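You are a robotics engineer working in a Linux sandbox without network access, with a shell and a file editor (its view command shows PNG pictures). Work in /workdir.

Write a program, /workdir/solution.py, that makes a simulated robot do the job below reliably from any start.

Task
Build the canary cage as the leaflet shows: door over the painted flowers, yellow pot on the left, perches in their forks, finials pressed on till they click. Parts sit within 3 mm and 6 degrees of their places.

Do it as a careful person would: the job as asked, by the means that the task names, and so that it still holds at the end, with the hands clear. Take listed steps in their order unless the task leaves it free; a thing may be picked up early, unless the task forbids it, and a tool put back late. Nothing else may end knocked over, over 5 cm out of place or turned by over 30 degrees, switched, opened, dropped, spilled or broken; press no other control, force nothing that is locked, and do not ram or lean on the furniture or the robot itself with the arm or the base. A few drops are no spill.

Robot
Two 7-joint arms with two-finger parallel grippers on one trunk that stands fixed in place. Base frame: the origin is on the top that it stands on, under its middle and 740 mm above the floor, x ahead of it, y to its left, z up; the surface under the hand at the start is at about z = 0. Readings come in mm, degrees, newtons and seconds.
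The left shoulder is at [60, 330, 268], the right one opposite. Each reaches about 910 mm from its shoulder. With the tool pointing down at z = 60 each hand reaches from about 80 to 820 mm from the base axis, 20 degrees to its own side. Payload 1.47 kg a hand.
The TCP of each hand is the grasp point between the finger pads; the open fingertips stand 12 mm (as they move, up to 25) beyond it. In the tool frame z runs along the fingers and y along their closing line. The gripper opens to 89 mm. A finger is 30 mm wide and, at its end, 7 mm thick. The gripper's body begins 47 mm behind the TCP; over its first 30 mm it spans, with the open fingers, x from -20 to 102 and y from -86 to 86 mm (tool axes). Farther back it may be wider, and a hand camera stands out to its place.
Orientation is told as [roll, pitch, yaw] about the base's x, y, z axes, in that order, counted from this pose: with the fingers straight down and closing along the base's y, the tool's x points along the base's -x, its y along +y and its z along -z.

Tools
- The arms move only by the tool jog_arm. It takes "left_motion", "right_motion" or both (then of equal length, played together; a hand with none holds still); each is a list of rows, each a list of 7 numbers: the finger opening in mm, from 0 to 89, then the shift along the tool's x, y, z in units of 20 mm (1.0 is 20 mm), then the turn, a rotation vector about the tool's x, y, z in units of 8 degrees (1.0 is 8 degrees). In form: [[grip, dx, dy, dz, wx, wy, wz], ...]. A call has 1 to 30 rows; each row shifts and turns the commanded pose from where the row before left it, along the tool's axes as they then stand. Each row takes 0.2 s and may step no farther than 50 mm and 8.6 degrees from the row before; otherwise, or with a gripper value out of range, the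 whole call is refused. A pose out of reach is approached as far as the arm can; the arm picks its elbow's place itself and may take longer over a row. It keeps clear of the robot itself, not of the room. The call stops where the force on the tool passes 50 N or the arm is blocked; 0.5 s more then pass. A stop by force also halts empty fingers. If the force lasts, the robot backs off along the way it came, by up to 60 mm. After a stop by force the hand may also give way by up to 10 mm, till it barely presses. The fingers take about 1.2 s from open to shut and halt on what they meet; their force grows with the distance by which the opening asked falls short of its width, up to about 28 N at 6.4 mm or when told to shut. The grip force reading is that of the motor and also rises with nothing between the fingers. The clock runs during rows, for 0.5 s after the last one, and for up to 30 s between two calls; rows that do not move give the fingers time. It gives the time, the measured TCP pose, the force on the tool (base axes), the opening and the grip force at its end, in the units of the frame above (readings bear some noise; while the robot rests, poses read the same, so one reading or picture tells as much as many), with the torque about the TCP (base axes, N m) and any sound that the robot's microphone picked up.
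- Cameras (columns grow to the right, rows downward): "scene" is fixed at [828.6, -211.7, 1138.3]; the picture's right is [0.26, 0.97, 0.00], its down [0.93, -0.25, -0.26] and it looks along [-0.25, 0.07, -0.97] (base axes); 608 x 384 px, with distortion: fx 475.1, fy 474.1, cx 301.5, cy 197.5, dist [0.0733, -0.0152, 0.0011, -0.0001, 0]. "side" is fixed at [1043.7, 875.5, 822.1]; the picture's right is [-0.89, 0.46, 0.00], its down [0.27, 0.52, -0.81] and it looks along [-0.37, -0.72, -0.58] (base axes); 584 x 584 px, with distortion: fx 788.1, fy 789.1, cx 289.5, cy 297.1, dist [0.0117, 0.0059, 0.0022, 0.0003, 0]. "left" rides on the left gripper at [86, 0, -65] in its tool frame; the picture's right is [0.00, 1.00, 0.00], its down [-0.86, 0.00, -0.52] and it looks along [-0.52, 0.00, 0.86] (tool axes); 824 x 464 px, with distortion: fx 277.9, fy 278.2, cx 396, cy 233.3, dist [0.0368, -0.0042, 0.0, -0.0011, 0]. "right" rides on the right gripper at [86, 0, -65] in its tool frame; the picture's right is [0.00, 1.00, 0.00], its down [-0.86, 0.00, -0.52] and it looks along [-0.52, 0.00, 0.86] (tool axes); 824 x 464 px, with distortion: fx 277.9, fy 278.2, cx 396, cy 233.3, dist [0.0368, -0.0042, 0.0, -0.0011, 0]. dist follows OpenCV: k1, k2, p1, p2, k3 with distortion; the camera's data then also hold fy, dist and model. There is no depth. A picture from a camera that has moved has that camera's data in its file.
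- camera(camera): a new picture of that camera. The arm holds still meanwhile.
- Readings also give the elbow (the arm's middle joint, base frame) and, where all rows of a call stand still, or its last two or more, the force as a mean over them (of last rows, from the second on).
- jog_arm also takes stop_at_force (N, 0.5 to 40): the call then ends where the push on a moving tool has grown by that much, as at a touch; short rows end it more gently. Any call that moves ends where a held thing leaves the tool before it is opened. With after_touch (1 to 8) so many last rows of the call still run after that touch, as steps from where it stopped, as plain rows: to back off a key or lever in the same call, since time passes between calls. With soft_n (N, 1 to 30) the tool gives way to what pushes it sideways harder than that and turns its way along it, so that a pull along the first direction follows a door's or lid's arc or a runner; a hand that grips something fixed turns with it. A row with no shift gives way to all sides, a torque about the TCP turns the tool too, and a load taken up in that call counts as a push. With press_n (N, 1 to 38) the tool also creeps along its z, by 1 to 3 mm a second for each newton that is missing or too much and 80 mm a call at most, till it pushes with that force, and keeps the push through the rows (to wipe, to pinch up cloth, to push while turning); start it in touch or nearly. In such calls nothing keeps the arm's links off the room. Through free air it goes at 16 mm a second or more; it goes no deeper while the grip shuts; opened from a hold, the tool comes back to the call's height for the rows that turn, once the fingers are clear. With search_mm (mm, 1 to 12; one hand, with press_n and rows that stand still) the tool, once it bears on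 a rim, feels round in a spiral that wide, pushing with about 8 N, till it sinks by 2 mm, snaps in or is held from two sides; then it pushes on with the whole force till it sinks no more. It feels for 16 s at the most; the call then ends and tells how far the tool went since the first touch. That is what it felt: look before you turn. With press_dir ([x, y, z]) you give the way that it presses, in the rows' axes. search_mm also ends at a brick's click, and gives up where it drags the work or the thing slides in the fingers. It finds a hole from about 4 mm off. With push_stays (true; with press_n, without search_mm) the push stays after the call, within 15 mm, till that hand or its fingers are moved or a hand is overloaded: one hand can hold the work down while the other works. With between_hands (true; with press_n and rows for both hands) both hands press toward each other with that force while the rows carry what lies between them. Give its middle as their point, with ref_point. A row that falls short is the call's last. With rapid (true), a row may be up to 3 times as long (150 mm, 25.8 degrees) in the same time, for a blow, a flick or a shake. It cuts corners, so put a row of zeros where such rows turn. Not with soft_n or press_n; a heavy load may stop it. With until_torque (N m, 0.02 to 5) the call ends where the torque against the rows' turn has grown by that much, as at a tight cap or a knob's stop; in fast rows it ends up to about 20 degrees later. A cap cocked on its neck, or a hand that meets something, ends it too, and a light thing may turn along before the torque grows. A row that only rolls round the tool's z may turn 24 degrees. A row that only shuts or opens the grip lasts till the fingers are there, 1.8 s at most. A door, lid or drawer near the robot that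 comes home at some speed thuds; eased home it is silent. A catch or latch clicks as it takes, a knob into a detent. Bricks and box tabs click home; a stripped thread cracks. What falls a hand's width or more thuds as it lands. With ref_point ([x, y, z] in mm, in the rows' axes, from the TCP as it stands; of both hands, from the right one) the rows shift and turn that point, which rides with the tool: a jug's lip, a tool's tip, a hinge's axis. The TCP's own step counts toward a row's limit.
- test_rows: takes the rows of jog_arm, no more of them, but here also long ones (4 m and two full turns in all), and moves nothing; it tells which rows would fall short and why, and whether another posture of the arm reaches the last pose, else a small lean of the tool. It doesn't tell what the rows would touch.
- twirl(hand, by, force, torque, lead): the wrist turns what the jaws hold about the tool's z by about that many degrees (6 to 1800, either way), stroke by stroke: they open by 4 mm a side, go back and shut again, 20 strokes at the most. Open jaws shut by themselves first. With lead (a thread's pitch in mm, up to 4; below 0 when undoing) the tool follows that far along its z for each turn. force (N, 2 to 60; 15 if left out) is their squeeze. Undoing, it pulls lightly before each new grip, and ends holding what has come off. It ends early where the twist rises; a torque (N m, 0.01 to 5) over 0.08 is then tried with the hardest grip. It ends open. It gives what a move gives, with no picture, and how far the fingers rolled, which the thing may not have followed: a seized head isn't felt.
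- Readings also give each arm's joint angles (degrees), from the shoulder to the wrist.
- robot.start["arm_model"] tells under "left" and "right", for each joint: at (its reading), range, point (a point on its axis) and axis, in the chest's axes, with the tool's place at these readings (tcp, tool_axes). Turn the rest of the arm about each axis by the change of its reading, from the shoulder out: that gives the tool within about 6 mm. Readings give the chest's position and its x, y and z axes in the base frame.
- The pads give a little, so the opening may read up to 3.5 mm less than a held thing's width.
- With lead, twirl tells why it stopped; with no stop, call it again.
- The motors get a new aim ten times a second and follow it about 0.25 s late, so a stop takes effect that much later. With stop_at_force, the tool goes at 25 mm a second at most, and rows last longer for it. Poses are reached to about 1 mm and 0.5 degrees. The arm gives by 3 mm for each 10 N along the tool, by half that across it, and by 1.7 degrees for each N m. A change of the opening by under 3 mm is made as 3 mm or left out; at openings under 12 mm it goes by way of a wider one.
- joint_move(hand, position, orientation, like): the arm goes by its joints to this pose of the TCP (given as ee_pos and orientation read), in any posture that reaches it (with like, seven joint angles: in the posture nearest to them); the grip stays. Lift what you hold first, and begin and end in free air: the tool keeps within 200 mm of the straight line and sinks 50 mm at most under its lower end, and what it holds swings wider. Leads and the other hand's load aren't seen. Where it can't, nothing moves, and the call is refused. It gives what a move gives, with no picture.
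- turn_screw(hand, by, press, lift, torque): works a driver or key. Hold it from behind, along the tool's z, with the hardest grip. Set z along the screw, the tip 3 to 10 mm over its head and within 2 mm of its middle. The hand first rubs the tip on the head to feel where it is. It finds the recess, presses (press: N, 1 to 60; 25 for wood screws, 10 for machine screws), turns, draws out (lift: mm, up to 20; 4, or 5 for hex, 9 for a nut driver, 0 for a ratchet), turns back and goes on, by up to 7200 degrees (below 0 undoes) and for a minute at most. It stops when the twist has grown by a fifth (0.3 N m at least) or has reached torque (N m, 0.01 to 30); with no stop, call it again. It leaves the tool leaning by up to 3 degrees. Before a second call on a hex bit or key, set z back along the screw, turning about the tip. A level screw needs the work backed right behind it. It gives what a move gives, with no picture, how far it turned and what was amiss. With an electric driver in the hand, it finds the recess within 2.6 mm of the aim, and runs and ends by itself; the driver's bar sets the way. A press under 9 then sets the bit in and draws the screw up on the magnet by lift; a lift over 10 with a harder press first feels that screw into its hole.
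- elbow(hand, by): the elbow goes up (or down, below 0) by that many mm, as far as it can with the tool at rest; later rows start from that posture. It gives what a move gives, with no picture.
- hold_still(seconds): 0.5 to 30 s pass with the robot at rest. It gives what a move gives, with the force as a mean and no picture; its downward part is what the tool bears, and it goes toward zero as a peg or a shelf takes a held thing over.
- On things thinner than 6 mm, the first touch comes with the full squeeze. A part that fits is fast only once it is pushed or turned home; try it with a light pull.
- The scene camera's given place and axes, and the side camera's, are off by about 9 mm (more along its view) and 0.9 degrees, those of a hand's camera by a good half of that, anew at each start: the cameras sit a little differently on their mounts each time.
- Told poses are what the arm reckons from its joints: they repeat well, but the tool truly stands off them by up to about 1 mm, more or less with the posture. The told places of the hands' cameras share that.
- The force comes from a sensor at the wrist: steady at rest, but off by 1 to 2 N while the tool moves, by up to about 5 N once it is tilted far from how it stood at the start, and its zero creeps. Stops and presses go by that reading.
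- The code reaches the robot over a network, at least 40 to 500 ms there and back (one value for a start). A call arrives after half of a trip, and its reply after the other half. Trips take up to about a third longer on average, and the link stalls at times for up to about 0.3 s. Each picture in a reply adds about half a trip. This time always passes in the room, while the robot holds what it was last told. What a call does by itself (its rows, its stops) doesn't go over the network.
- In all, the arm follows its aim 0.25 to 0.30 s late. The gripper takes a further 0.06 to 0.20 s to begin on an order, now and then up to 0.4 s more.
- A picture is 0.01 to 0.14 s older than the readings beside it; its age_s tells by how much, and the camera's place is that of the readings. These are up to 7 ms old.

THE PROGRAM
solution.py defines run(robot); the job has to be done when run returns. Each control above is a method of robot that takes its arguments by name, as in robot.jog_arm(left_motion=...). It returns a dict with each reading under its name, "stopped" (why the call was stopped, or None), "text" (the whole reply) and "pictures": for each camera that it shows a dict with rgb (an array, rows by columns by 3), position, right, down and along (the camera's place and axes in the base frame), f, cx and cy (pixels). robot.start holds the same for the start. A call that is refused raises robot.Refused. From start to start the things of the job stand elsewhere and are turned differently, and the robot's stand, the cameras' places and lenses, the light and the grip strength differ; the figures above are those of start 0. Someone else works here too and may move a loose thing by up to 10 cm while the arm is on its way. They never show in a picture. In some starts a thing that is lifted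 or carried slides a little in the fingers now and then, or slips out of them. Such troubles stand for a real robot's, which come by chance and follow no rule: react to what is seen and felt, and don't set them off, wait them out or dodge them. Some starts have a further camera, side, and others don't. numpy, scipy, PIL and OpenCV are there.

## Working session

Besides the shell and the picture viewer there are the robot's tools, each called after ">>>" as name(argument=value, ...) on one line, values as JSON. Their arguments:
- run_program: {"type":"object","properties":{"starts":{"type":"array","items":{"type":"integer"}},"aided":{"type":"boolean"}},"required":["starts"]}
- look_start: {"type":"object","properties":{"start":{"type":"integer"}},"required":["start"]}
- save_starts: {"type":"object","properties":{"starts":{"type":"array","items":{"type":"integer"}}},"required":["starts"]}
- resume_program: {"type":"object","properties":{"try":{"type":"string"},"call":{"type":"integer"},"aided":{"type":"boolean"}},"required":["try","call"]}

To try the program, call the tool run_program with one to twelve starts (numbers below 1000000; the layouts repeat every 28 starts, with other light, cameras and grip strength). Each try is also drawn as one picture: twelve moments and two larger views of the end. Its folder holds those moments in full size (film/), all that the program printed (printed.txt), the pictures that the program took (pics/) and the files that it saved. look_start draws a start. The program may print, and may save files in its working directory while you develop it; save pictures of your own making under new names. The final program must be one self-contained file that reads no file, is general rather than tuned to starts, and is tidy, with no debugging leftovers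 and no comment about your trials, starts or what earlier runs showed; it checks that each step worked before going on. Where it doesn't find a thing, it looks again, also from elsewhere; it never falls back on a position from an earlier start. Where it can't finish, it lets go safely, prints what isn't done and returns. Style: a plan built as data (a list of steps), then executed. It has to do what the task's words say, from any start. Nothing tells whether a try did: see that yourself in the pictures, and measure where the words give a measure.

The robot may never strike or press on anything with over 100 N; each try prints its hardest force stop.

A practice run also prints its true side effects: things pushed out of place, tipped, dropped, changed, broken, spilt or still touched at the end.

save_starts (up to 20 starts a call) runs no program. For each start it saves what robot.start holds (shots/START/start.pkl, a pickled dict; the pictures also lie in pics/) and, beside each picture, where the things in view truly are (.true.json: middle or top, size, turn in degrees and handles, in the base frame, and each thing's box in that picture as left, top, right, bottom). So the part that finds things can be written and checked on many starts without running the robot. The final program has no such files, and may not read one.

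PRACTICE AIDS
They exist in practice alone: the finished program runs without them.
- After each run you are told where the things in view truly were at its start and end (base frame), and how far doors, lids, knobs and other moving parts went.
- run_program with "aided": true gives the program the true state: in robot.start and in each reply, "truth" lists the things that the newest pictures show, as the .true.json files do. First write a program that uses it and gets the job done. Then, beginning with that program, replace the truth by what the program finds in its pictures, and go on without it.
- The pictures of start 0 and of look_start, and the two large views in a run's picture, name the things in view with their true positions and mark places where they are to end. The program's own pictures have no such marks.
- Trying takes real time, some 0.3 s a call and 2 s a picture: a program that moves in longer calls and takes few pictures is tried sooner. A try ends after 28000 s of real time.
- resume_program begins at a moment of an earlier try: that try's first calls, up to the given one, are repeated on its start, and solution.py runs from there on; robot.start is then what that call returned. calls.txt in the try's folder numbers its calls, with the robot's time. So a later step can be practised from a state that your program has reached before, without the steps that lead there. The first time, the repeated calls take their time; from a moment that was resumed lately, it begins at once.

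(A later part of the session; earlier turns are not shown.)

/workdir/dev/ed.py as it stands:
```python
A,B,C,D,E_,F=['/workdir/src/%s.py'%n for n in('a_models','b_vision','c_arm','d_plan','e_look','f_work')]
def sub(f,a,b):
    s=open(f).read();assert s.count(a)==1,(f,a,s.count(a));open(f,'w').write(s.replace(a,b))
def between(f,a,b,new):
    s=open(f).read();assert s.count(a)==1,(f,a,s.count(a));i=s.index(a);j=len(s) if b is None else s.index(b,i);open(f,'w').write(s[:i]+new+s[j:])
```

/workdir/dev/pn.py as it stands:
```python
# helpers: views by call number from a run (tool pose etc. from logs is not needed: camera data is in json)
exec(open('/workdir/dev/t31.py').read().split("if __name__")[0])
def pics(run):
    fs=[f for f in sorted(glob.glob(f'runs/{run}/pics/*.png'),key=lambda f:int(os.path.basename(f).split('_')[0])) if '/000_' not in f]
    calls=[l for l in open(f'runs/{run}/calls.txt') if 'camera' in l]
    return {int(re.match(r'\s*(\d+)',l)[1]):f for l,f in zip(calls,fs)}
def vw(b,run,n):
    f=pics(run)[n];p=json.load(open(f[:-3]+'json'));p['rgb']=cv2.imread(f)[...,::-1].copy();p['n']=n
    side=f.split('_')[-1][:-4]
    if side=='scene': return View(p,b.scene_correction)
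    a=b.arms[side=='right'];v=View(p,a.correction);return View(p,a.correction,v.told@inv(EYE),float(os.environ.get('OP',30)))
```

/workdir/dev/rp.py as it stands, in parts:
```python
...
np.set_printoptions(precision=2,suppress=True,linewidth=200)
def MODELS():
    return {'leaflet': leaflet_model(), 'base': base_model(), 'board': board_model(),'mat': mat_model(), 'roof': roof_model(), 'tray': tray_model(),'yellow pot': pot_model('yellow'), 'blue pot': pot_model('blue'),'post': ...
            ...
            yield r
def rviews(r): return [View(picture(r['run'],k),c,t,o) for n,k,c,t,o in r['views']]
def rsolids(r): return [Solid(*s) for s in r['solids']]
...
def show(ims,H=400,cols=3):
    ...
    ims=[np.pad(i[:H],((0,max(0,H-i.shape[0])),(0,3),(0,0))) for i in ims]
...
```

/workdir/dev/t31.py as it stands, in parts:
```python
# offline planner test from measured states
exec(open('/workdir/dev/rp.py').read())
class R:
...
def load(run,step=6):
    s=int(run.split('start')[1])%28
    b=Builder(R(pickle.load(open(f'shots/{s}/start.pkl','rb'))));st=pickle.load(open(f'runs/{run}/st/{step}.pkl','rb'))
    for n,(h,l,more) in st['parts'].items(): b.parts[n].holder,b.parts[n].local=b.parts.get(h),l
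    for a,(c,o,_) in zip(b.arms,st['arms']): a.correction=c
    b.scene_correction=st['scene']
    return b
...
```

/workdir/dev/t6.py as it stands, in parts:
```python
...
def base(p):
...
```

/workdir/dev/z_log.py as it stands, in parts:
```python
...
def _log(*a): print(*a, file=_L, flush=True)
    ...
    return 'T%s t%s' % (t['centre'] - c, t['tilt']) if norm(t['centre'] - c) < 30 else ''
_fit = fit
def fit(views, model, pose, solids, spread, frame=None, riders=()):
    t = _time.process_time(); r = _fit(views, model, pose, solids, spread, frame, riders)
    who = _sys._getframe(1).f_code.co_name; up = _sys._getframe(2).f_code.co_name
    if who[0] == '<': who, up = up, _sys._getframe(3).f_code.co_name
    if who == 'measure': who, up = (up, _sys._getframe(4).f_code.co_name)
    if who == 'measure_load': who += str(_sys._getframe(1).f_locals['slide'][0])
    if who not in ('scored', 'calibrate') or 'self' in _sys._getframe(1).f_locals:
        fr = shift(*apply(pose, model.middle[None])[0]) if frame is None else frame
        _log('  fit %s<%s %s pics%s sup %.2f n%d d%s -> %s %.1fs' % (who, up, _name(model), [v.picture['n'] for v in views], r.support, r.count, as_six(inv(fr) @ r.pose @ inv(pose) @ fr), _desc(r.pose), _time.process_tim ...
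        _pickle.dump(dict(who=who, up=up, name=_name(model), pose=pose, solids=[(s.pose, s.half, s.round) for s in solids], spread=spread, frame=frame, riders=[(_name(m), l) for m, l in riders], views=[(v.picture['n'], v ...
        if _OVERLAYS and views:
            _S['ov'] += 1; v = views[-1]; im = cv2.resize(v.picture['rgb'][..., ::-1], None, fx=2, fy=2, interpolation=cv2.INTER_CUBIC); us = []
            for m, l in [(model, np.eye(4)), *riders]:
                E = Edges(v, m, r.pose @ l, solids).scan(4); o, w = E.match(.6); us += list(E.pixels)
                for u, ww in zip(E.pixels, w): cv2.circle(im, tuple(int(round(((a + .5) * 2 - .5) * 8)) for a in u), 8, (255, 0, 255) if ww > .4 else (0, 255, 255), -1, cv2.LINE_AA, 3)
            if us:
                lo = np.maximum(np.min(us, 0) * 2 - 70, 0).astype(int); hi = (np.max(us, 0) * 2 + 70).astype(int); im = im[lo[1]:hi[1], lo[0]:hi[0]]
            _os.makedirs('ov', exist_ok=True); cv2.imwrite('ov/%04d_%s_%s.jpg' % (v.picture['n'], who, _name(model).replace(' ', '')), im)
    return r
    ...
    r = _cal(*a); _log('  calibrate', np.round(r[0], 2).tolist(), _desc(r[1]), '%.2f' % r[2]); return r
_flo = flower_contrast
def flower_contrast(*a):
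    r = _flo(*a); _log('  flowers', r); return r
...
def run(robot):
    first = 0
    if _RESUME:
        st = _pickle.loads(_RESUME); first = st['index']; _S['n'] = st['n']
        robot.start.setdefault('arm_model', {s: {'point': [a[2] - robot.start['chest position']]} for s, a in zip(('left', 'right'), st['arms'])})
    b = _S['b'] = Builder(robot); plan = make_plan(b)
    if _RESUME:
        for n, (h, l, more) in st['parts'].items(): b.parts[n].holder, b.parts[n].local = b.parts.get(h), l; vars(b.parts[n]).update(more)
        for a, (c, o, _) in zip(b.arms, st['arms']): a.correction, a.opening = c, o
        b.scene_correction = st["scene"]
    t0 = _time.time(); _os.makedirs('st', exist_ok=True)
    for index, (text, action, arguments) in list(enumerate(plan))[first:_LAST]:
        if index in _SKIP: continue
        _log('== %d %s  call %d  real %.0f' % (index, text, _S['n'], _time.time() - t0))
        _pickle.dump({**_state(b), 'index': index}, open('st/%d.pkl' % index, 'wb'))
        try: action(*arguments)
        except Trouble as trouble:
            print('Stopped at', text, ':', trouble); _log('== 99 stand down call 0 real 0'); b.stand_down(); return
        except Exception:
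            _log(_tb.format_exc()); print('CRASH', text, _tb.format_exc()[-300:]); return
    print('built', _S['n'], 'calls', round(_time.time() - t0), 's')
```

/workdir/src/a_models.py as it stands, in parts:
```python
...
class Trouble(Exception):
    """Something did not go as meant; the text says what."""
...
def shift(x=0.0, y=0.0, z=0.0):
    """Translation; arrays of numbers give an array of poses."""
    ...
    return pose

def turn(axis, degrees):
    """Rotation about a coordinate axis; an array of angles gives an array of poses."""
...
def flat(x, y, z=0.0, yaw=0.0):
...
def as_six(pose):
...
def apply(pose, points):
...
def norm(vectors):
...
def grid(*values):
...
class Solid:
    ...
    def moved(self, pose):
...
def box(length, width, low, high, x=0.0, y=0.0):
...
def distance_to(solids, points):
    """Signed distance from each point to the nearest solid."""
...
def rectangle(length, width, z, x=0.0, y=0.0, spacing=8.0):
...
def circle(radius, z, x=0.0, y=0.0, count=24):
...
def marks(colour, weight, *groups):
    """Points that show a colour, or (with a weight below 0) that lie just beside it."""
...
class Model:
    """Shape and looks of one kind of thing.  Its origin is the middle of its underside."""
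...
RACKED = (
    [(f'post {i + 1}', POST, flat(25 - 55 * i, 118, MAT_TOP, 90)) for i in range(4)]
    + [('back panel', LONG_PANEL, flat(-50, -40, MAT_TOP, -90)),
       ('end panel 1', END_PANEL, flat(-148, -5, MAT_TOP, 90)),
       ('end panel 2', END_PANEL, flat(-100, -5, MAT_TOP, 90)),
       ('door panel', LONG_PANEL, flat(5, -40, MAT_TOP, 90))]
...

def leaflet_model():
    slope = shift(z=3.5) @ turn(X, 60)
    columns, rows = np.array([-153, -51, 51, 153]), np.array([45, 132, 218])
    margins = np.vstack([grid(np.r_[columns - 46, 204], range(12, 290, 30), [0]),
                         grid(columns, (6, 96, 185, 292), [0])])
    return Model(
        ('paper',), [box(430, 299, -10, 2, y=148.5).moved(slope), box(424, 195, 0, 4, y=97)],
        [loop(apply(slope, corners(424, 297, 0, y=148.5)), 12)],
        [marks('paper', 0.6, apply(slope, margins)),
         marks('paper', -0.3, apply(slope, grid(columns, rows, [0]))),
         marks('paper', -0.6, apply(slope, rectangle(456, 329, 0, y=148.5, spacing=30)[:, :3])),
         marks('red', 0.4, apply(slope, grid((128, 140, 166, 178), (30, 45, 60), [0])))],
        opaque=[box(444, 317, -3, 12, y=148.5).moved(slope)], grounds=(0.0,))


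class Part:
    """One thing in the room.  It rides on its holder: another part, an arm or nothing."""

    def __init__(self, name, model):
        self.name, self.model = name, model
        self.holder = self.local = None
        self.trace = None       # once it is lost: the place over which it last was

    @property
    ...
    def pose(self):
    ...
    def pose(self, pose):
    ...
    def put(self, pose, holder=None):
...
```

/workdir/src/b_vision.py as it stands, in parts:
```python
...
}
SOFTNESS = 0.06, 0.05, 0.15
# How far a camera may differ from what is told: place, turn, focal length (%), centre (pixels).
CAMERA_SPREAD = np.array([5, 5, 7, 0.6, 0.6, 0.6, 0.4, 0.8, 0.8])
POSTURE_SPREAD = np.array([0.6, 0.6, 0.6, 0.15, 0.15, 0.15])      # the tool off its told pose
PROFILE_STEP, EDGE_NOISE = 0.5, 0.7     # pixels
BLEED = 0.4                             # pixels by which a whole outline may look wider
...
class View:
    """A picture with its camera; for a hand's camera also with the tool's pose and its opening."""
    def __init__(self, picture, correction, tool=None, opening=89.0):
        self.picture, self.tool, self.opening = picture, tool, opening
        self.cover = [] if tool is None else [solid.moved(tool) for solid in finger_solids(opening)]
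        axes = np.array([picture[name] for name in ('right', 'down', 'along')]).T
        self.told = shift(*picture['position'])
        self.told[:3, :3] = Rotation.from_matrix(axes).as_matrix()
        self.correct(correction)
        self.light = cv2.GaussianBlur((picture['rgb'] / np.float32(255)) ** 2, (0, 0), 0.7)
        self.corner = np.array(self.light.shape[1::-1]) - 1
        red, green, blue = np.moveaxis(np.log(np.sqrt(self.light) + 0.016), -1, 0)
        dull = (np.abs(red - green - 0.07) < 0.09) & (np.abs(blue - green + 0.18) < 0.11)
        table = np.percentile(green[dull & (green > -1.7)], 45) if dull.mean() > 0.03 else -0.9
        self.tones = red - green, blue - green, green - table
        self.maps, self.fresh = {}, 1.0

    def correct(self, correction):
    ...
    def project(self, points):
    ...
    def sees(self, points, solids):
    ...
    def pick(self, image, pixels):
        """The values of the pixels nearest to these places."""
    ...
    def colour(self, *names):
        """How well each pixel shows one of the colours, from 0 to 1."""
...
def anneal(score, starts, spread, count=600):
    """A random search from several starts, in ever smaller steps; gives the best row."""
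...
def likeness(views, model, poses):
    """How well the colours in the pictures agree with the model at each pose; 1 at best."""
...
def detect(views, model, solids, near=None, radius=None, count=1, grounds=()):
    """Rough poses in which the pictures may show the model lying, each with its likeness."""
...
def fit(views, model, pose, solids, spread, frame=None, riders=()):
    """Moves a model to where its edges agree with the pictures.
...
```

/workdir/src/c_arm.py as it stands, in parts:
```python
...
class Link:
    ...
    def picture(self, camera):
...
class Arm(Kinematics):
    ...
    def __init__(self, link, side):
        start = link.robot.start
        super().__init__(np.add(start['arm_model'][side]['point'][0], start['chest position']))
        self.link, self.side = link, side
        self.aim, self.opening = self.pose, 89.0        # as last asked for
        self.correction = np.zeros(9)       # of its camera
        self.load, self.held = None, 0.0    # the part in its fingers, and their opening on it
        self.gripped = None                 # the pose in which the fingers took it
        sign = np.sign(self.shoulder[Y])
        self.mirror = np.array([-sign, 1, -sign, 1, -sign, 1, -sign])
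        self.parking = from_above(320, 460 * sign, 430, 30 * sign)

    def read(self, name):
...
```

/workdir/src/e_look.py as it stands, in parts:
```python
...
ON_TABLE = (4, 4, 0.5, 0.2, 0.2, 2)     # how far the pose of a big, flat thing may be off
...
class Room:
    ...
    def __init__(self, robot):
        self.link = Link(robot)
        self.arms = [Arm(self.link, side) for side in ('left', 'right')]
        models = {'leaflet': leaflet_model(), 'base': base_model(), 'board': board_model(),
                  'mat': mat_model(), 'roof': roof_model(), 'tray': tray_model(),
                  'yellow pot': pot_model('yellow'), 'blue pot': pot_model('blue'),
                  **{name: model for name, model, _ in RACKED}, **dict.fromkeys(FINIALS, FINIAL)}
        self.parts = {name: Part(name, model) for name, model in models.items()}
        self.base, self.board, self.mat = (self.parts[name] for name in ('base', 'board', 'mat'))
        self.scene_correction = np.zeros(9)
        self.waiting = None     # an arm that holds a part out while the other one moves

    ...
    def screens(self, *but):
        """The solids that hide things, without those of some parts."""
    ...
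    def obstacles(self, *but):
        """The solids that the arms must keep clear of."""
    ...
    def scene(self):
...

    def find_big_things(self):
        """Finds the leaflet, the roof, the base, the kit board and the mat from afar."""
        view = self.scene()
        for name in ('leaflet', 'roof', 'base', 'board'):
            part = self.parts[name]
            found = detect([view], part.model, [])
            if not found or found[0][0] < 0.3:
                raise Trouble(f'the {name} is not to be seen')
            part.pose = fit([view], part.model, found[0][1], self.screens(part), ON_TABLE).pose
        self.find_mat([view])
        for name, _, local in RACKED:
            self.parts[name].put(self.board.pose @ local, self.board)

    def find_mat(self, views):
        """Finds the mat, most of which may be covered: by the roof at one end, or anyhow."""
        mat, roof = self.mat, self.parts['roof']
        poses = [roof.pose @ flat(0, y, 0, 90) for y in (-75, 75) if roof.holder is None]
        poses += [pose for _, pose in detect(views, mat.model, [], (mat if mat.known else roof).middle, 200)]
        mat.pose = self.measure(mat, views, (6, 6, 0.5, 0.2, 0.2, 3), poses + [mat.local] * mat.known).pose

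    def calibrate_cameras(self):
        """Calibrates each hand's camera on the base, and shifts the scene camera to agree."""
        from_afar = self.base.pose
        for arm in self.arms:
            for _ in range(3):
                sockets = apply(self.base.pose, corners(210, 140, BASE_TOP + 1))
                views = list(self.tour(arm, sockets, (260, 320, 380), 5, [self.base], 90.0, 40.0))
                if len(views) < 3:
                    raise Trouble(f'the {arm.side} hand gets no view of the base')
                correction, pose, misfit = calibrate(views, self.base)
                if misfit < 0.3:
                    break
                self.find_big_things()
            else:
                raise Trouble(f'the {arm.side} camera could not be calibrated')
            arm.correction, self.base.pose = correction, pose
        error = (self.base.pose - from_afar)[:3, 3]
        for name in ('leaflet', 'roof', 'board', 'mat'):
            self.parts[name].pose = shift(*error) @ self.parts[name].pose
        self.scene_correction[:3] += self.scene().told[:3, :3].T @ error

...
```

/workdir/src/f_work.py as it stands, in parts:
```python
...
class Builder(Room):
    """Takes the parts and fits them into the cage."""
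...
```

View /workdir/v/a.png

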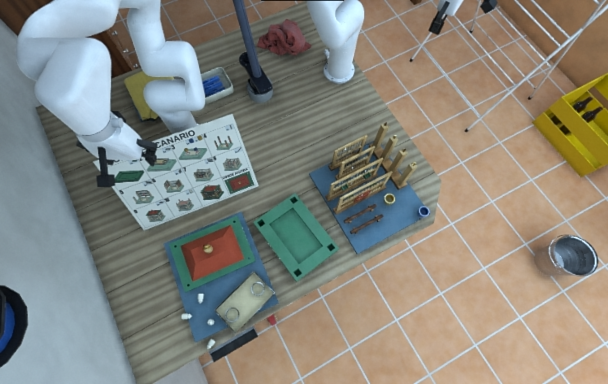

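```bash
cd /workdir && cat > /tmp/t.py <<'EOF'
exec(open('/workdir/dev/pn.py').read())
L=leaflet_model()
for d in sorted(glob.glob('runs/02[3-6]*')):
    run=d[5:]
    try: b=load(run,3)
    except Exception as e: continue
    v=vw(b,run,5);r=detect([v],L,[],count=3);l=b.parts['leaflet'].pose
    F=[(s,fit([v],L,p,[],ON_TABLE)) for s,p in r[:3]]
    print(run,'(%d %d %d)'%(*l[:2,3],as_six(l)[5]),*['| %.2f %.2f (%d %d %d)'%(s,f.support,*f.pose[:2,3],as_six(f.pose)[5]) for s,f in F])
EOF
python /tmp/t.py; python -c "
import json;d=json.load(open('/workdir/shots/13/pics/000_scene.true.json')) if 0 else None
import glob;print(glob.glob('/workdir/shots/13/*/*')[:8])"
```

```text
023_start0 (356 -452 89) | 0.92 0.00 (356 -451 89) | 0.62 0.00 (695 -564 179) | 0.50 0.00 (514 -684 92)
023_start2 (325 -402 91) | 0.93 0.00 (325 -402 91) | 0.54 0.00 (251 -101 -78) | 0.46 0.00 (598 -627 124)
023_start24 (325 -434 92) | 0.93 0.00 (325 -435 92) | 0.46 0.00 (535 -673 90) | 0.45 0.00 (634 -354 -154)
023_start25 (364 -407 83) | 0.92 0.00 (365 -407 83) | 0.58 0.00 (369 -98 -105) | 0.52 0.00 (690 -480 -167)
023_start26 (352 -407 83) | 0.79 0.00 (351 -408 83) | 0.50 0.00 (342 -99 -96) | 0.47 0.00 (678 -483 -175)
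023_start3 (340 -400 85) | 0.89 0.00 (340 -399 85) | 0.54 0.00 (225 -124 -57) | 0.42 0.00 (530 -355 -92)
023_start4 (357 -399 93) | 0.96 0.00 (357 -399 93) | 0.47 0.00 (630 -436 -157) | 0.45 0.00 (24 270 -169)
023_start7 (350 -403 92) | 0.85 0.00 (350 -404 92) | 0.55 0.00 (234 -118 -69) | 0.43 0.00 (-13 298 -125)
024_start0 (356 -452 89) | 0.92 0.00 (356 -451 89) | 0.62 0.00 (694 -563 -179) | 0.50 0.00 (516 -684 94)
024_start2 (325 -402 91) | 0.94 0.00 (325 -402 90) | 0.53 0.00 (251 -102 -77) | 0.46 0.00 (597 -626 121)
024_start24 (325 -434 92) | 0.93 0.00 (325 -434 92) | 0.47 0.00 (535 -673 90) | 0.45 0.00 (633 -403 -149)
024_start25 (364 -407 83) | 0.92 0.00 (365 -407 83) | 0.57 0.00 (379 -99 -107) | 0.52 0.00 (691 -481 -170)
024_start26 (351 -407 83) | 0.79 0.00 (352 -408 83) | 0.51 0.00 (342 -98 -96) | 0.47 0.00 (678 -483 -175)
024_start4 (357 -399 93) | 0.96 0.00 (358 -398 94) | 0.47 0.00 (632 -424 -158) | 0.43 0.00 (32 265 -169)
025_start1 (535 -384 77) | 0.55 0.00 (630 -375 71) | 0.51 0.00 (713 -36 -132) | 0.47 0.00 (427 -126 -49)
025_start10 (349 -423 87) | 0.92 0.00 (349 -421 87) | 0.48 0.00 (-28 333 -127) | 0.46 0.00 (643 -351 -155)
025_start15 (347 -406 94) | 0.89 0.00 (348 -404 93) | 0.55 0.00 (223 -122 -67) | 0.46 0.00 (597 -357 -153)
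025_start18 (344 -403 90) | 0.84 0.00 (345 -403 90) | 0.55 0.00 (214 -134 -54) | 0.47 0.00 (585 -336 -135)
025_start19 (364 -425 87) | 0.88 0.00 (359 -427 85) | 0.52 0.00 (691 -405 -179) | 0.47 0.00 (528 -656 98)
025_start21 (322 -393 96) | 0.85 0.00 (322 -393 95) | 0.53 0.00 (243 -88 -87) | 0.50 0.00 (665 -468 -173)
025_start22 (345 -437 87) | 0.99 0.00 (345 -437 87) | 0.44 0.00 (674 -303 -164) | 0.40 0.00 (395 -225 -63)
025_start27 (344 -417 85) | 0.86 0.00 (344 -417 85) | 0.43 0.00 (554 -334 -102) | 0.42 0.00 (14 279 -152)
025_start5 (341 -395 91) | 0.86 0.00 (340 -395 91) | 0.48 0.00 (595 -716 142) | 0.46 0.00 (639 -446 -150)
025_start9 (327 -387 88) | 0.94 0.00 (327 -387 88) | 0.44 0.00 (593 -376 -136) | 0.43 0.00 (512 244 -74)
026_start11 (338 -385 98) | 0.85 0.00 (337 -386 98) | 0.46 0.00 (594 -702 115) | 0.42 0.00 (532 -358 -98)
026_start13 (389 -453 17) | 0.46 0.00 (429 -559 38) | 0.46 0.00 (360 -301 -38) | 0.46 0.00 (672 -299 -153)
026_start14 (336 -410 96) | 0.87 0.00 (338 -412 96) | 0.46 0.00 (655 -355 -146) | 0.42 0.00 (28 283 -159)
026_start16 (369 -391 91) | 0.91 0.00 (368 -392 90) | 0.44 0.00 (653 -396 -156) | 0.42 0.00 (425 -691 65)
026_start17 (338 -440 86) | 0.93 0.00 (339 -439 86) | 0.52 0.00 (630 -644 129) | 0.45 0.00 (648 -355 -162)
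026_start20 (364 -458 81) | 0.80 0.00 (363 -458 81) | 0.48 0.00 (388 -262 -56) | 0.45 0.00 (636 -304 -145)
026_start23 (342 -453 87) | 0.90 0.00 (342 -454 87) | 0.55 0.00 (249 -156 -71) | 0.45 0.00 (588 -330 -150)
026_start27 (344 -417 85) | 0.86 0.00 (344 -417 85) | 0.46 0.00 (655 -614 127) | 0.43 0.00 (522 -339 -89)
026_start6 (364 -411 87) | 0.91 0.00 (366 -409 87) | 0.57 0.00 (370 -98 -105) | 0.49 0.00 (686 -447 -162)
026_start8 (316 -401 92) | 0.83 0.00 (314 -401 91) | 0.51 0.00 (195 -119 -64) | 0.44 0.00 (616 -299 -140)
['/workdir/shots/13/pics/000_scene.png', '/workdir/shots/13/pics/000_left.json', '/workdir/shots/13/pics/000_left.png', '/workdir/shots/13/pics/000_side.true.json', '/workdir/shots/13/pics/000_scene.json', '/workdir/shots/13/pics/000_scene.true.json', '/workdir/shots/13/pics/000_right.true.json', '/workdir/shots/13/pics/000_right.png']
```

```bash
cd /workdir && cat > /tmp/t.py <<'EOF'
exec(open('/workdir/dev/pn.py').read())
L=leaflet_model();ims=[]
for run,guess in (('026_start13',(350,-400,90)),('025_start1',(535,-384,77))):
    b=load(run,3);v=vw(b,run,5)
    ims+=[v.picture['rgb'][...,::-1].copy(),np.dstack([(v.colour('paper')*255).astype(np.uint8)]*3)]
    best=anneal(lambda r,_:likeness([v],L,flat(r[:,0],r[:,1],0,r[:,2])),np.array([guess],float),np.array([40,40,15]))
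    P=flat(*best[:2],0,best[2]);print(best,likeness([v],L,P[None]))
    for (c,w,pts) in L.marks:
        u=v.project(apply(P,pts));print(c,w,v.pick(v.colour(c),u).mean(),[np.median(v.pick(t,u)) for t in v.tones])
        for x in u: cv2.circle(ims[-2],tuple(x.astype(int).tolist()),1,(0,0,255) if w>0 else (255,0,0),-1)
show(ims,420,2)
EOF
python /tmp/t.py
```

```text
[ 348.03 -403.03   84.78] [0.61]
paper 0.6 0.58606577 [np.float32(-0.13515118), np.float32(0.04110218), np.float32(0.15189928)]
paper -0.3 0.09746963 [np.float32(-0.113556355), np.float32(-0.015030056), np.float32(-0.40638766)]
paper -0.6 0.03605224 [np.float32(-0.03130892), np.float32(-0.08540228), np.float32(-0.4745111)]
red 0.4 0.7724266 [np.float32(0.47510862), np.float32(-0.069022596), np.float32(-0.9173776)]
[ 533.5  -382.76   77.72] [0.67]
paper 0.6 0.6076392 [np.float32(-0.036795884), np.float32(-0.0106453), np.float32(0.1545062)]
paper -0.3 0.0 [np.float32(0.0134833455), np.float32(-0.09613991), np.float32(-0.39335746)]
paper -0.6 0.16558924 [np.float32(-0.037711352), np.float32(-0.064653695), np.float32(-0.08904773)]
red 0.4 1.0 [np.float32(0.6790048), np.float32(-0.10214639), np.float32(-0.96053576)]
```

View /workdir/v/a.png

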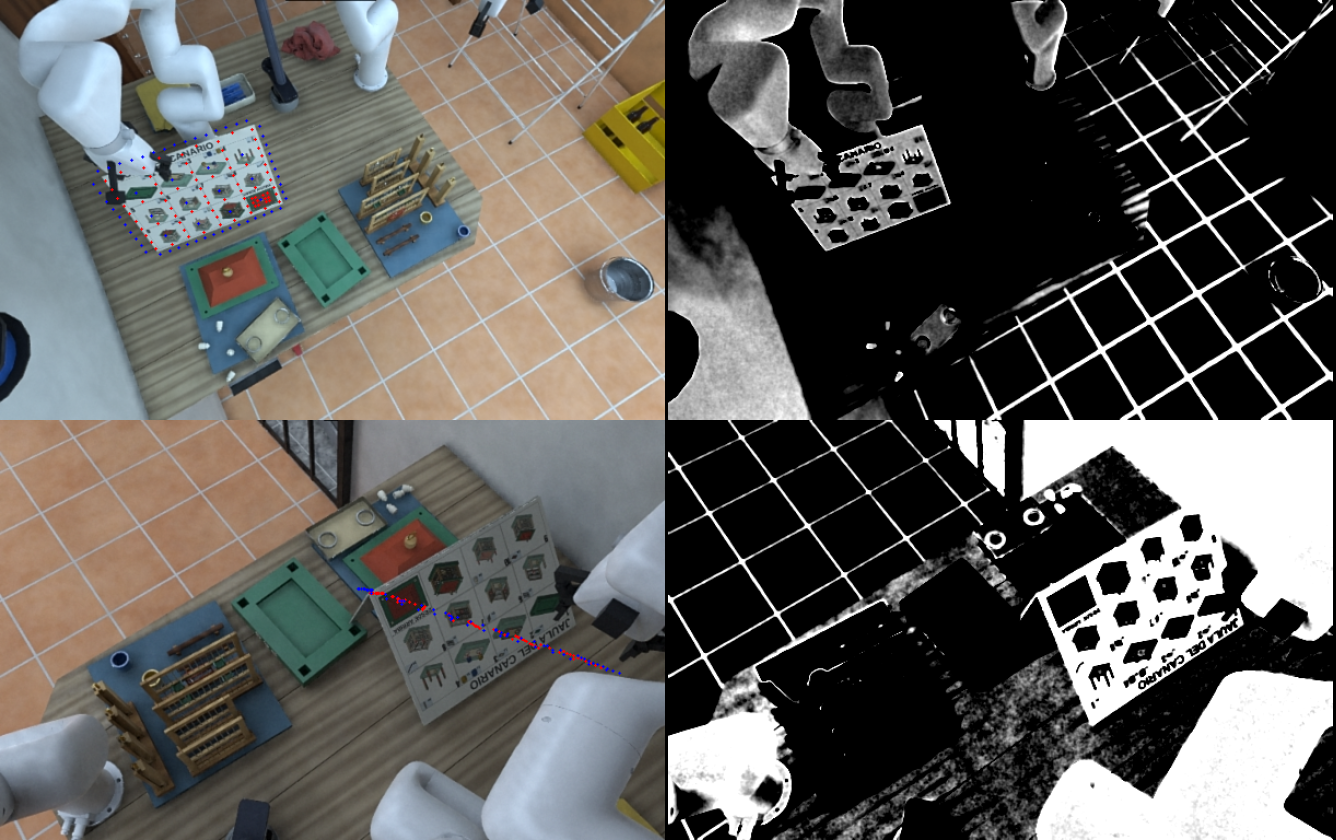

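```bash
cd /workdir && cat > /tmp/t.py <<'EOF'
exec(open('/workdir/dev/pn.py').read())
rows=[]
for d in sorted(glob.glob('runs/02[4-6]*')):
    run=d[5:]
    try: b=load(run,3)
    except Exception as e: continue
    P=pics(run);ns=sorted(P);out=run[4:]
    for cam in ('scene','left','right'):
        n=[k for k in ns if cam in P[k]][:1 if cam=='scene' else 4];G=[];T=[];Mt=[]
        for k in n:
            os.environ['OP']='89';v=vw(b,run,k);t=np.dstack(v.tones)
            pts=apply(b.base.pose,b.base.model.marks[0][2]);u=v.project(pts[v.sees(pts,[])]);G.append(v.pick(t,u))
            pts=apply(b.board.pose,b.board.model.marks[0][2]);u=v.project(pts[v.sees(pts,b.screens(b.board))]);Mt.append(v.pick(t,u))
            pts=grid(np.linspace(230,720,30),np.linspace(-330,60,30),[0]);pts=pts[distance_to(b.obstacles(),pts)>25];u=v.project(pts[v.sees(pts,b.obstacles())]);T.append(v.pick(t,u))
        out+=' | '+' '.join('%5.2f %5.2f'%tuple(np.median(np.vstack(x),0)[:2]) for x in (T,G))
    print(out,b.parts['leaflet'].pose[0,3].round(),vw(b,run,5).eye.round())
EOF
python /tmp/t.py 2>/dev/null
```

```text
start0 |  0.04 -0.12 -0.54 -0.17 | -0.02 -0.08 -0.55 -0.12 |  0.04 -0.13 -0.50 -0.17 356.0 [ 824. -215. 1138.]
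start2 |  0.05 -0.08 -0.54 -0.14 | -0.01 -0.06 -0.57 -0.12 |  0.05 -0.10 -0.47 -0.13 326.0 [ 879.  -69. 1120.]
start24 |  0.03 -0.11 -0.60 -0.16 |  0.09 -0.15 -0.45 -0.16 |  0.03 -0.11 -0.53 -0.13 325.0 [ 993. -193. 1062.]
start25 |  0.09 -0.12 -0.46 -0.14 |  0.06 -0.13 -0.49 -0.14 |  0.05 -0.11 -0.53 -0.14 364.0 [ 899. -409. 1064.]
start26 |  0.04 -0.08 -0.56 -0.12 |  0.05 -0.10 -0.53 -0.12 |  0.09 -0.11 -0.50 -0.14 351.0 [ 824. -270. 1143.]
start4 |  0.08 -0.19 -0.52 -0.23 |  0.08 -0.17 -0.47 -0.18 |  0.09 -0.18 -0.48 -0.20 358.0 [1017. -285. 1190.]
start1 |  0.05 -0.11 -0.47 -0.11 | -0.01 -0.08 -0.60 -0.11 |  0.02 -0.07 -0.56 -0.10 535.0 [ -52. -151. 1141.]
start10 |  0.10 -0.14 -0.53 -0.19 |  0.05 -0.11 -0.48 -0.12 |  0.02 -0.11 -0.56 -0.14 350.0 [1031. -106. 1233.]
start15 |  0.07 -0.13 -0.56 -0.17 |  0.03 -0.14 -0.55 -0.17 |  0.12 -0.17 -0.46 -0.19 348.0 [ 892.   12. 1109.]
start18 |  0.07 -0.14 -0.56 -0.19 |  0.07 -0.14 -0.48 -0.15 |  0.06 -0.15 -0.53 -0.17 345.0 [ 918.   70. 1252.]
start19 |  0.05 -0.12 -0.55 -0.15 |  0.05 -0.13 -0.50 -0.15 |  0.09 -0.15 -0.49 -0.17 364.0 [ 867. -261. 1125.]
start21 |  0.05 -0.11 -0.50 -0.12 |  0.08 -0.16 -0.51 -0.18 |  0.09 -0.15 -0.44 -0.14 322.0 [ 678. -217. 1133.]
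start22 |  0.12 -0.17 -0.48 -0.21 |  0.07 -0.14 -0.49 -0.16 |  0.08 -0.15 -0.48 -0.17 345.0 [ 859. -175. 1142.]
start27 |  0.09 -0.15 -0.52 -0.20 |  0.04 -0.11 -0.50 -0.11 |  0.11 -0.19 -0.46 -0.21 345.0 [ 826.   96. 1266.]
start5 |  0.08 -0.12 -0.49 -0.15 |  0.03 -0.15 -0.52 -0.16 |  0.08 -0.15 -0.49 -0.18 341.0 [ 825. -358. 1164.]
start9 |  0.07 -0.12 -0.55 -0.17 |  0.10 -0.14 -0.45 -0.15 |  0.05 -0.14 -0.52 -0.15 328.0 [ 872.  -73. 1091.]
start11 |  0.03 -0.13 -0.60 -0.18 |  0.06 -0.15 -0.49 -0.15 |  0.06 -0.15 -0.51 -0.17 338.0 [ 944.  144. 1243.]
start13 | -0.03 -0.08 -0.60 -0.11 |  0.07 -0.13 -0.53 -0.16 |  0.05 -0.11 -0.54 -0.14 390.0 [ 848. -274. 1211.]
start14 |  0.08 -0.14 -0.56 -0.19 |  0.09 -0.13 -0.50 -0.16 |  0.09 -0.14 -0.48 -0.16 337.0 [1047.   70. 1194.]
start16 |  0.06 -0.12 -0.53 -0.16 |  0.10 -0.17 -0.46 -0.18 |  0.05 -0.15 -0.53 -0.18 369.0 [ 914. -273. 1084.]
start17 |  0.06 -0.13 -0.52 -0.19 |  0.05 -0.12 -0.49 -0.16 |  0.08 -0.13 -0.47 -0.18 338.0 [ 861. -248. 1134.]
start20 |  0.08 -0.16 -0.54 -0.21 |  0.05 -0.15 -0.51 -0.18 |  0.10 -0.16 -0.47 -0.18 364.0 [1020.   44. 1217.]
start23 |  0.03 -0.12 -0.57 -0.18 |  0.05 -0.12 -0.46 -0.13 |  0.05 -0.10 -0.48 -0.13 343.0 [ 931.  -64. 1114.]
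start27 |  0.09 -0.16 -0.52 -0.20 |  0.04 -0.11 -0.50 -0.11 |  0.11 -0.19 -0.46 -0.21 345.0 [ 826.   96. 1266.]
start6 |  0.09 -0.14 -0.48 -0.16 |  0.06 -0.13 -0.50 -0.14 |  0.06 -0.12 -0.53 -0.15 365.0 [ 888. -419. 1087.]
start8 |  0.02 -0.12 -0.61 -0.18 |  0.10 -0.15 -0.49 -0.19 |  0.06 -0.14 -0.50 -0.15 316.0 [ 967.  130. 1233.]
```

```bash
cd /workdir && for s in 0 28 33; do python -c "
import json;print($s,json.load(open('runs/009_start$s/pics/000_scene.json'))['position'])"; done; python -c "
import json
for s in range(28): print(s,[round(x) for x in json.load(open(f'shots/{s}/pics/000_scene.json'))['position']],end='; ')"; python - <<'EOF'
import cv2
a=cv2.imread('/workdir/shots/1/pics/000_scene.png');import os
ims=[cv2.resize(a,None,fx=1.5,fy=1.5)]
for n in ('side','right'):
    f=f'/workdir/shots/1/pics/000_{n}.png'
    if os.path.exists(f): b=cv2.imread(f);ims.append(cv2.resize(b,None,fx=ims[0].shape[0]/b.shape[0],fy=ims[0].shape[0]/b.shape[0])[:ims[0].shape[0]])
cv2.imwrite('/workdir/v/a.png',cv2.hconcat(ims[:2]))
EOF
```

```text
0 [828.6, -211.7, 1138.3]
28 [1045.5, -192.3, 1237.6]
33 [888.7, -381.6, 1145.4]
0 [829, -212, 1138]; 1 [-66, -156, 1141]; 2 [872, -78, 1120]; 3 [923, 80, 1263]; 4 [999, -268, 1190]; 5 [817, -373, 1164]; 6 [876, -407, 1087]; 7 [1169, 86, 1549]; 8 [946, 128, 1233]; 9 [877, -74, 1091]; 10 [1015, -99, 1234]; 11 [944, 123, 1244]; 12 [920, 164, 1231]; 13 [846, -290, 1211]; 14 [1030, 54, 1194]; 15 [895, 16, 1109]; 16 [912, -285, 1084]; 17 [877, -241, 1134]; 18 [913, 85, 1252]; 19 [869, -273, 1125]; 20 [1026, 61, 1217]; 21 [686, -226, 1133]; 22 [870, -171, 1142]; 23 [898, -59, 1114]; 24 [972, -177, 1062]; 25 [901, -428, 1064]; 26 [857, -271, 1143]; 27 [810, 100, 1266]; 
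```

View /workdir/v/a.png

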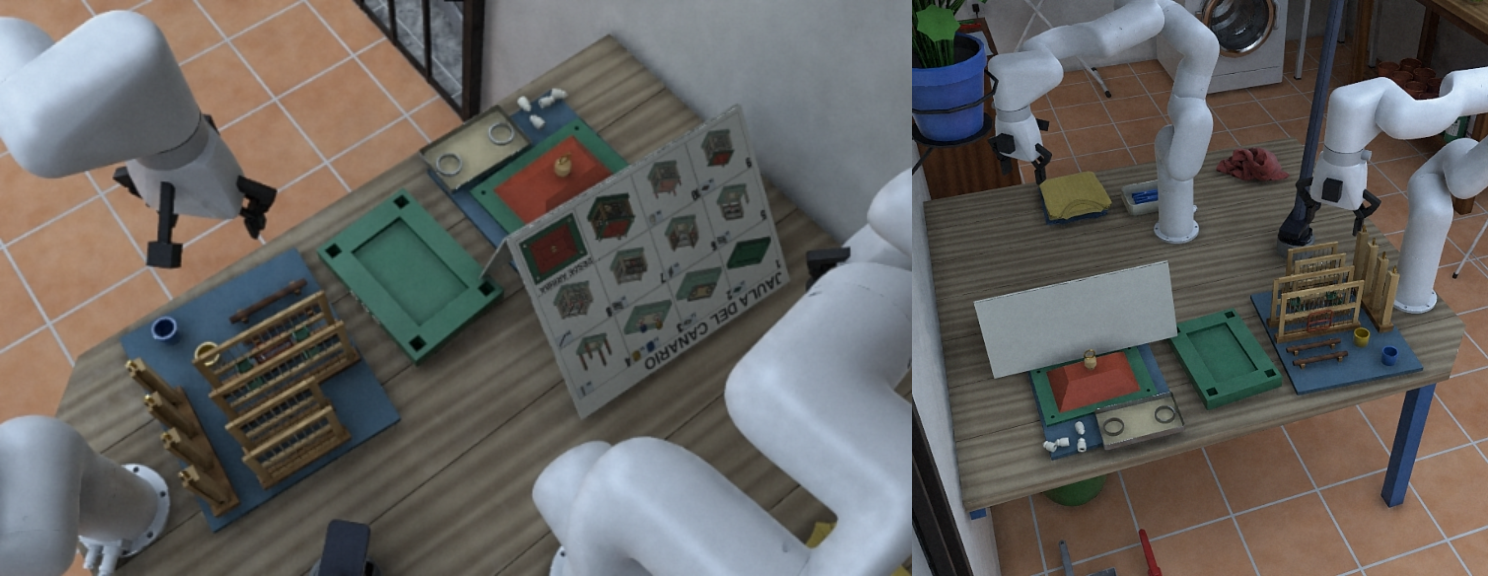

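```bash
cd /workdir && cat > /tmp/t.py <<'EOF'
exec(open('/workdir/dev/pn.py').read())
st=pickle.load(open('shots/1/start.pkl','rb'));S=View(st['pictures']['scene'],np.zeros(9));D=View(st['pictures']['side'],np.zeros(9))
k=576/st['pictures']['side']['rgb'].shape[0]
def tri(obs,z=None):
    f=lambda p:np.concatenate([v.project(np.r_[p[:2],p[2] if z is None else z][None])[0]-u for v,u in obs]+[[0*p[2]]])
    r=least_squares(f,[500,-300,100]);return np.r_[r.x[:2],r.x[2] if z is None else z],np.abs(r.fun).max()
sc=lambda x,y:(S,np.array([x,y])/1.5);sd=lambda x,y:(D,np.array([x-912,y])/k)
print(tri([sc(506,240),sd(1168,262)]),tri([sc(738,104),sd(975,300)]))
print(tri([sc(583,416)],2),tri([sc(790,283)],2),tri([sd(1178,337)],0),tri([sd(993,377)],0))
b=load('025_start1',6)
for n in ('base','roof','mat','board'):print(n,b.parts[n].pose[:3,3],as_six(b.parts[n].pose)[5])
ims=[]
for s in (0,7,21,12):
    ims.append(cv2.imread(f'shots/{s}/pics/000_side.png') if os.path.exists(f'shots/{s}/pics/000_side.png') else cv2.imread(f'shots/{s}/pics/000_scene.png'))
show(ims,380,4)
EOF
python /tmp/t.py
```

```text
(array([ 440.8 , -153.56,  209.8 ]), np.float64(1.2989168756059257)) (array([ 722.08, -465.7 ,  198.63]), np.float64(0.6278216686588394))
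(array([ 274.34, -304.54,    2.  ]), np.float64(3.412396267776785e-07)) (array([ 542.32, -613.25,    2.  ]), np.float64(1.0176981390941364e-07)) (array([ 449.54, -124.63,    0.  ]), np.float64(4.4325810222289874e-07)) (array([ 747.36, -438.93,    0.  ]), np.float64(4.697079134530213e-07))
base [477.27  -4.99   1.19] -130.75037720098675
roof [ 673.22 -225.33   13.87] 136.97543723599662
mat [ 663.76 -219.55   -0.3 ] 46.31378167754528
board [272.06 193.19  -0.02] 40.72119782626194
```

View /workdir/v/a.png

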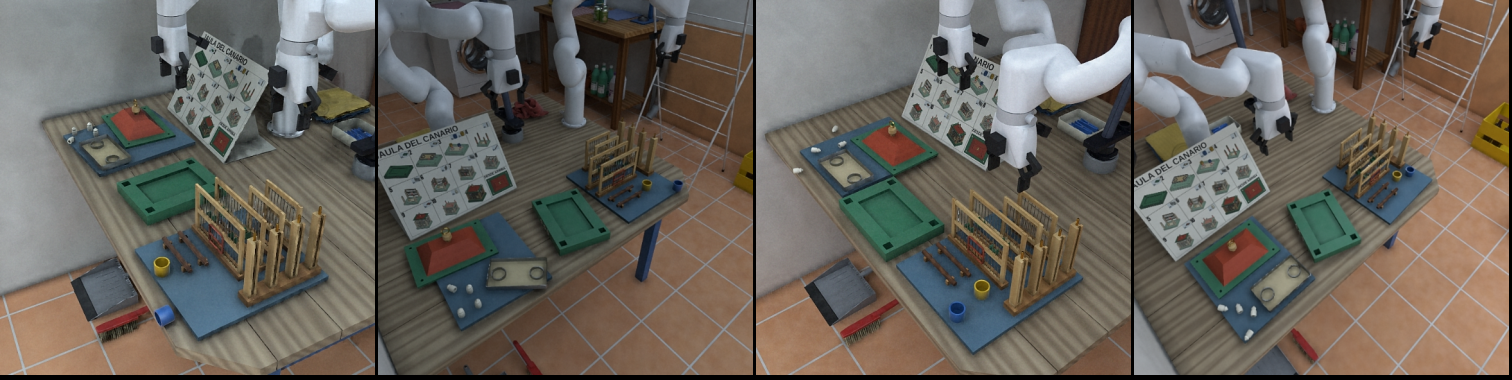

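```bash
cd /workdir && cat > /tmp/e4.py <<'EOF'
exec(open('/workdir/dev/ed.py').read())
between(A,"def leaflet_model():","class Part:",'''def leaflet_model():
    """A sloping sheet on a flat foot; it may also have tipped over backward."""
    slope = shift(z=3.5) @ turn(X, 60)
    columns, rows = np.array([-153, -51, 51, 153]), np.array([45, 132, 218])
    margins = np.vstack([grid(np.r_[columns - 46, 204], range(12, 290, 30), [0]),
                         grid(columns, (6, 96, 185, 292), [0])])
    foot = box(430, 208, -4, 4, y=104)
    return Model(
        ('paper',), [box(430, 299, -10, 2, y=148.5).moved(slope), foot], [],
        [marks('paper', 0.6, apply(slope, margins)),
         marks('paper', -0.3, apply(slope, grid(columns, rows, [0]))),
         marks('paper', -0.6, apply(slope, rectangle(456, 329, 0, y=148.5, spacing=30)[:, :3])),
         marks('red', 0.4, apply(slope, grid((128, 140, 166, 178), (30, 45, 60), [0])))],
        opaque=[box(444, 317, -3, 12, y=148.5).moved(slope), foot],
        rests=[np.eye(4), shift(z=203) @ turn(X, -103)], grounds=(0.0,))


''')
sub(B,"""SOFTNESS = 0.06, 0.05, 0.15
# How far a camera may differ from what is told: place, turn, focal length (%), centre (pixels).
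""","""SOFTNESS = 0.06, 0.05, 0.15
TABLE_TONES = 0.06, -0.13
# A camera's correction holds its place, turn, focal length (%), centre (pixels) and colour cast.
GEOMETRY, CAST = slice(0, 9), slice(9, 11)
""")
sub(B,"""        self.correct(correction)
""","""        self.correct(correction[GEOMETRY])
""")
sub(B,"""        dull = (np.abs(red - green - 0.07)""","""        red, blue = red - correction[CAST][0], blue - correction[CAST][1]
        dull = (np.abs(red - green - 0.07)""")
sub(B,"""def flower_contrast(""",'''def colour_cast(views, near, solids):
    """How far the colour of the bare table near a place is off its true one."""
    points = near * (1, 1, 0) + grid(range(-300, 100, 15), range(-250, 250, 15), [0])
    points = points[distance_to(solids, points) > 25]
    tones = [view.pick(np.dstack(view.tones[:2]), view.project(points[view.sees(points, solids)]))
             for view in views]
    return np.clip(np.median(np.vstack([*tones, TABLE_TONES]), 0) - TABLE_TONES, -0.1, 0.1)


def flower_contrast(''')
sub(C,"self.correction = np.zeros(9)       # of its camera","self.correction = np.zeros(CAST.stop)       # of its camera")
sub(E_,"self.scene_correction = np.zeros(9)","self.scene_correction = np.zeros(CAST.stop)")
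between(E_,"    def find_big_things(self):","    def find_mat(self",'''    def spot(self, part, views):
        """The pose at which a big thing is best seen from afar."""
        found = detect(views, part.model, [], count=4)
        if not found or found[0][0] < 0.3:
            raise Trouble(f'the {part.name} is not to be seen')
        return found[0][1]

    def find_big_things(self):
        """Finds the roof, the base, the kit board, the mat and the leaflet from afar."""
        views = [self.scene()]
        for part in (self.parts['roof'], self.base, self.board):
            part.pose = fit(views, part.model, self.spot(part, views), self.screens(part), ON_TABLE).pose
        for name, _, local in RACKED:
            self.parts[name].put(self.board.pose @ local, self.board)
        self.scene_correction[CAST] += colour_cast(views, self.base.middle, self.screens())
        views = [self.scene()]
        self.parts['leaflet'].pose = self.spot(self.parts['leaflet'], views)
        self.find_mat(views)

''')
sub(E_,"""            arm.correction, self.base.pose = correction, pose
""","""            arm.correction[GEOMETRY], self.base.pose = correction, pose
            arm.correction[CAST] += colour_cast(views, self.base.middle, self.screens())
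""")
T='/workdir/dev/t31.py'
sub(T,"a.correction=c\n","a.correction=pad(c)\n");sub(T,"b.scene_correction=st['scene']","b.scene_correction=pad(st['scene'])")
sub('/workdir/dev/rp.py',"def MODELS():","pad=lambda c:np.r_[c,0,0][:11]\ndef MODELS():")
sub('/workdir/dev/rp.py',"View(picture(r['run'],k),c,t,o)","View(picture(r['run'],k),pad(c),t,o)")
Zf='/workdir/dev/z_log.py'
sub(Zf,"a.correction, a.opening = c, o","a.correction, a.opening = np.r_[c, 0, 0][:11], o");sub(Zf,'b.scene_correction = st["scene"]','b.scene_correction = np.r_[st["scene"], 0, 0][:11]')
sub(Zf,"_flo = flower_contrast","""_cc = colour_cast
def colour_cast(*a):
    r = _cc(*a); _log('  cast', np.round(r, 2).tolist()); return r
_flo = flower_contrast""")
sub(Zf,"(v.picture['n'], v.picture['k'], v.correction, v.tool","(v.picture['n'], v.picture['k'], np.r_[v.correction, getattr(v, 'cast', (0, 0))], v.tool")
sub(Zf,"_fit = fit\n","""_vi = View.__init__
def _v(self, picture, correction, *a): _vi(self, picture, correction, *a); self.cast = correction[9:].copy()
View.__init__ = _v
_fit = fit
""")
EOF
python /tmp/e4.py; cat > /tmp/t.py <<'EOF'
exec(open('/workdir/dev/pn.py').read())
import time
for run in sys.argv[1:]:
    b0=load(run,3);b=Builder(R(pickle.load(open('shots/0/start.pkl','rb'))));b.scene=lambda:vw(b,run,5);t=time.process_time()
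    b.find_big_things();l=b.parts['leaflet']
    print(run,'leaf(%d %d %d|%d) %.2f'%(*l.pose[:3,3],np.degrees(np.arctan2(l.pose[1,0],l.pose[0,0])),likeness([b.scene()],l.model,l.pose[None])[0]),b.scene_correction[9:],[int(norm(b.parts[n].middle-b0.parts[n].middle)) for n in ('base','board','roof','mat')],'%.0fs'%(time.process_time()-t),flush=True)
EOF
(python /tmp/t.py 025_start1 026_start13 023_start7 023_start26 026_start20 > /tmp/a1 2>&1 & python /tmp/t.py 026_start8 025_start21 023_start3 024_start4 025_start18 >/tmp/a2 2>&1; wait); cat /tmp/a1 /tmp/a2
```

```text
025_start1 leaf(585 -317 203|131) 0.86 [-0.02  0.03] [14, 14, 14, 12] 12s
026_start13 leaf(350 -416 0|85) 0.87 [-0.1   0.05] [15, 15, 15, 15] 13s
023_start7 leaf(369 -418 0|93) 0.81 [ 0.03 -0.02] [24, 24, 24, 24] 12s
023_start26 leaf(392 -409 0|85) 0.89 [-0.04  0.05] [32, 33, 32, 219] 10s
026_start20 leaf(375 -440 0|83) 0.78 [ 0.02 -0.03] [17, 16, 17, 17] 12s
026_start8 leaf(289 -403 0|88) 0.84 [-0.04  0.01] [21, 20, 30, 58] 14s
025_start21 leaf(330 -402 0|95) 0.90 [-0.01  0.02] [11, 11, 11, 11] 11s
023_start3 leaf(357 -414 0|85) 0.84 [ 0.03 -0.04] [21, 21, 21, 21] 12s
024_start4 leaf(340 -381 0|94) 0.92 [ 0.02 -0.05] [25, 25, 25, 139] 12s
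025_start18 leaf(339 -388 0|90) 0.84 [-0.  0.] [15, 15, 19, 15] 12s
```

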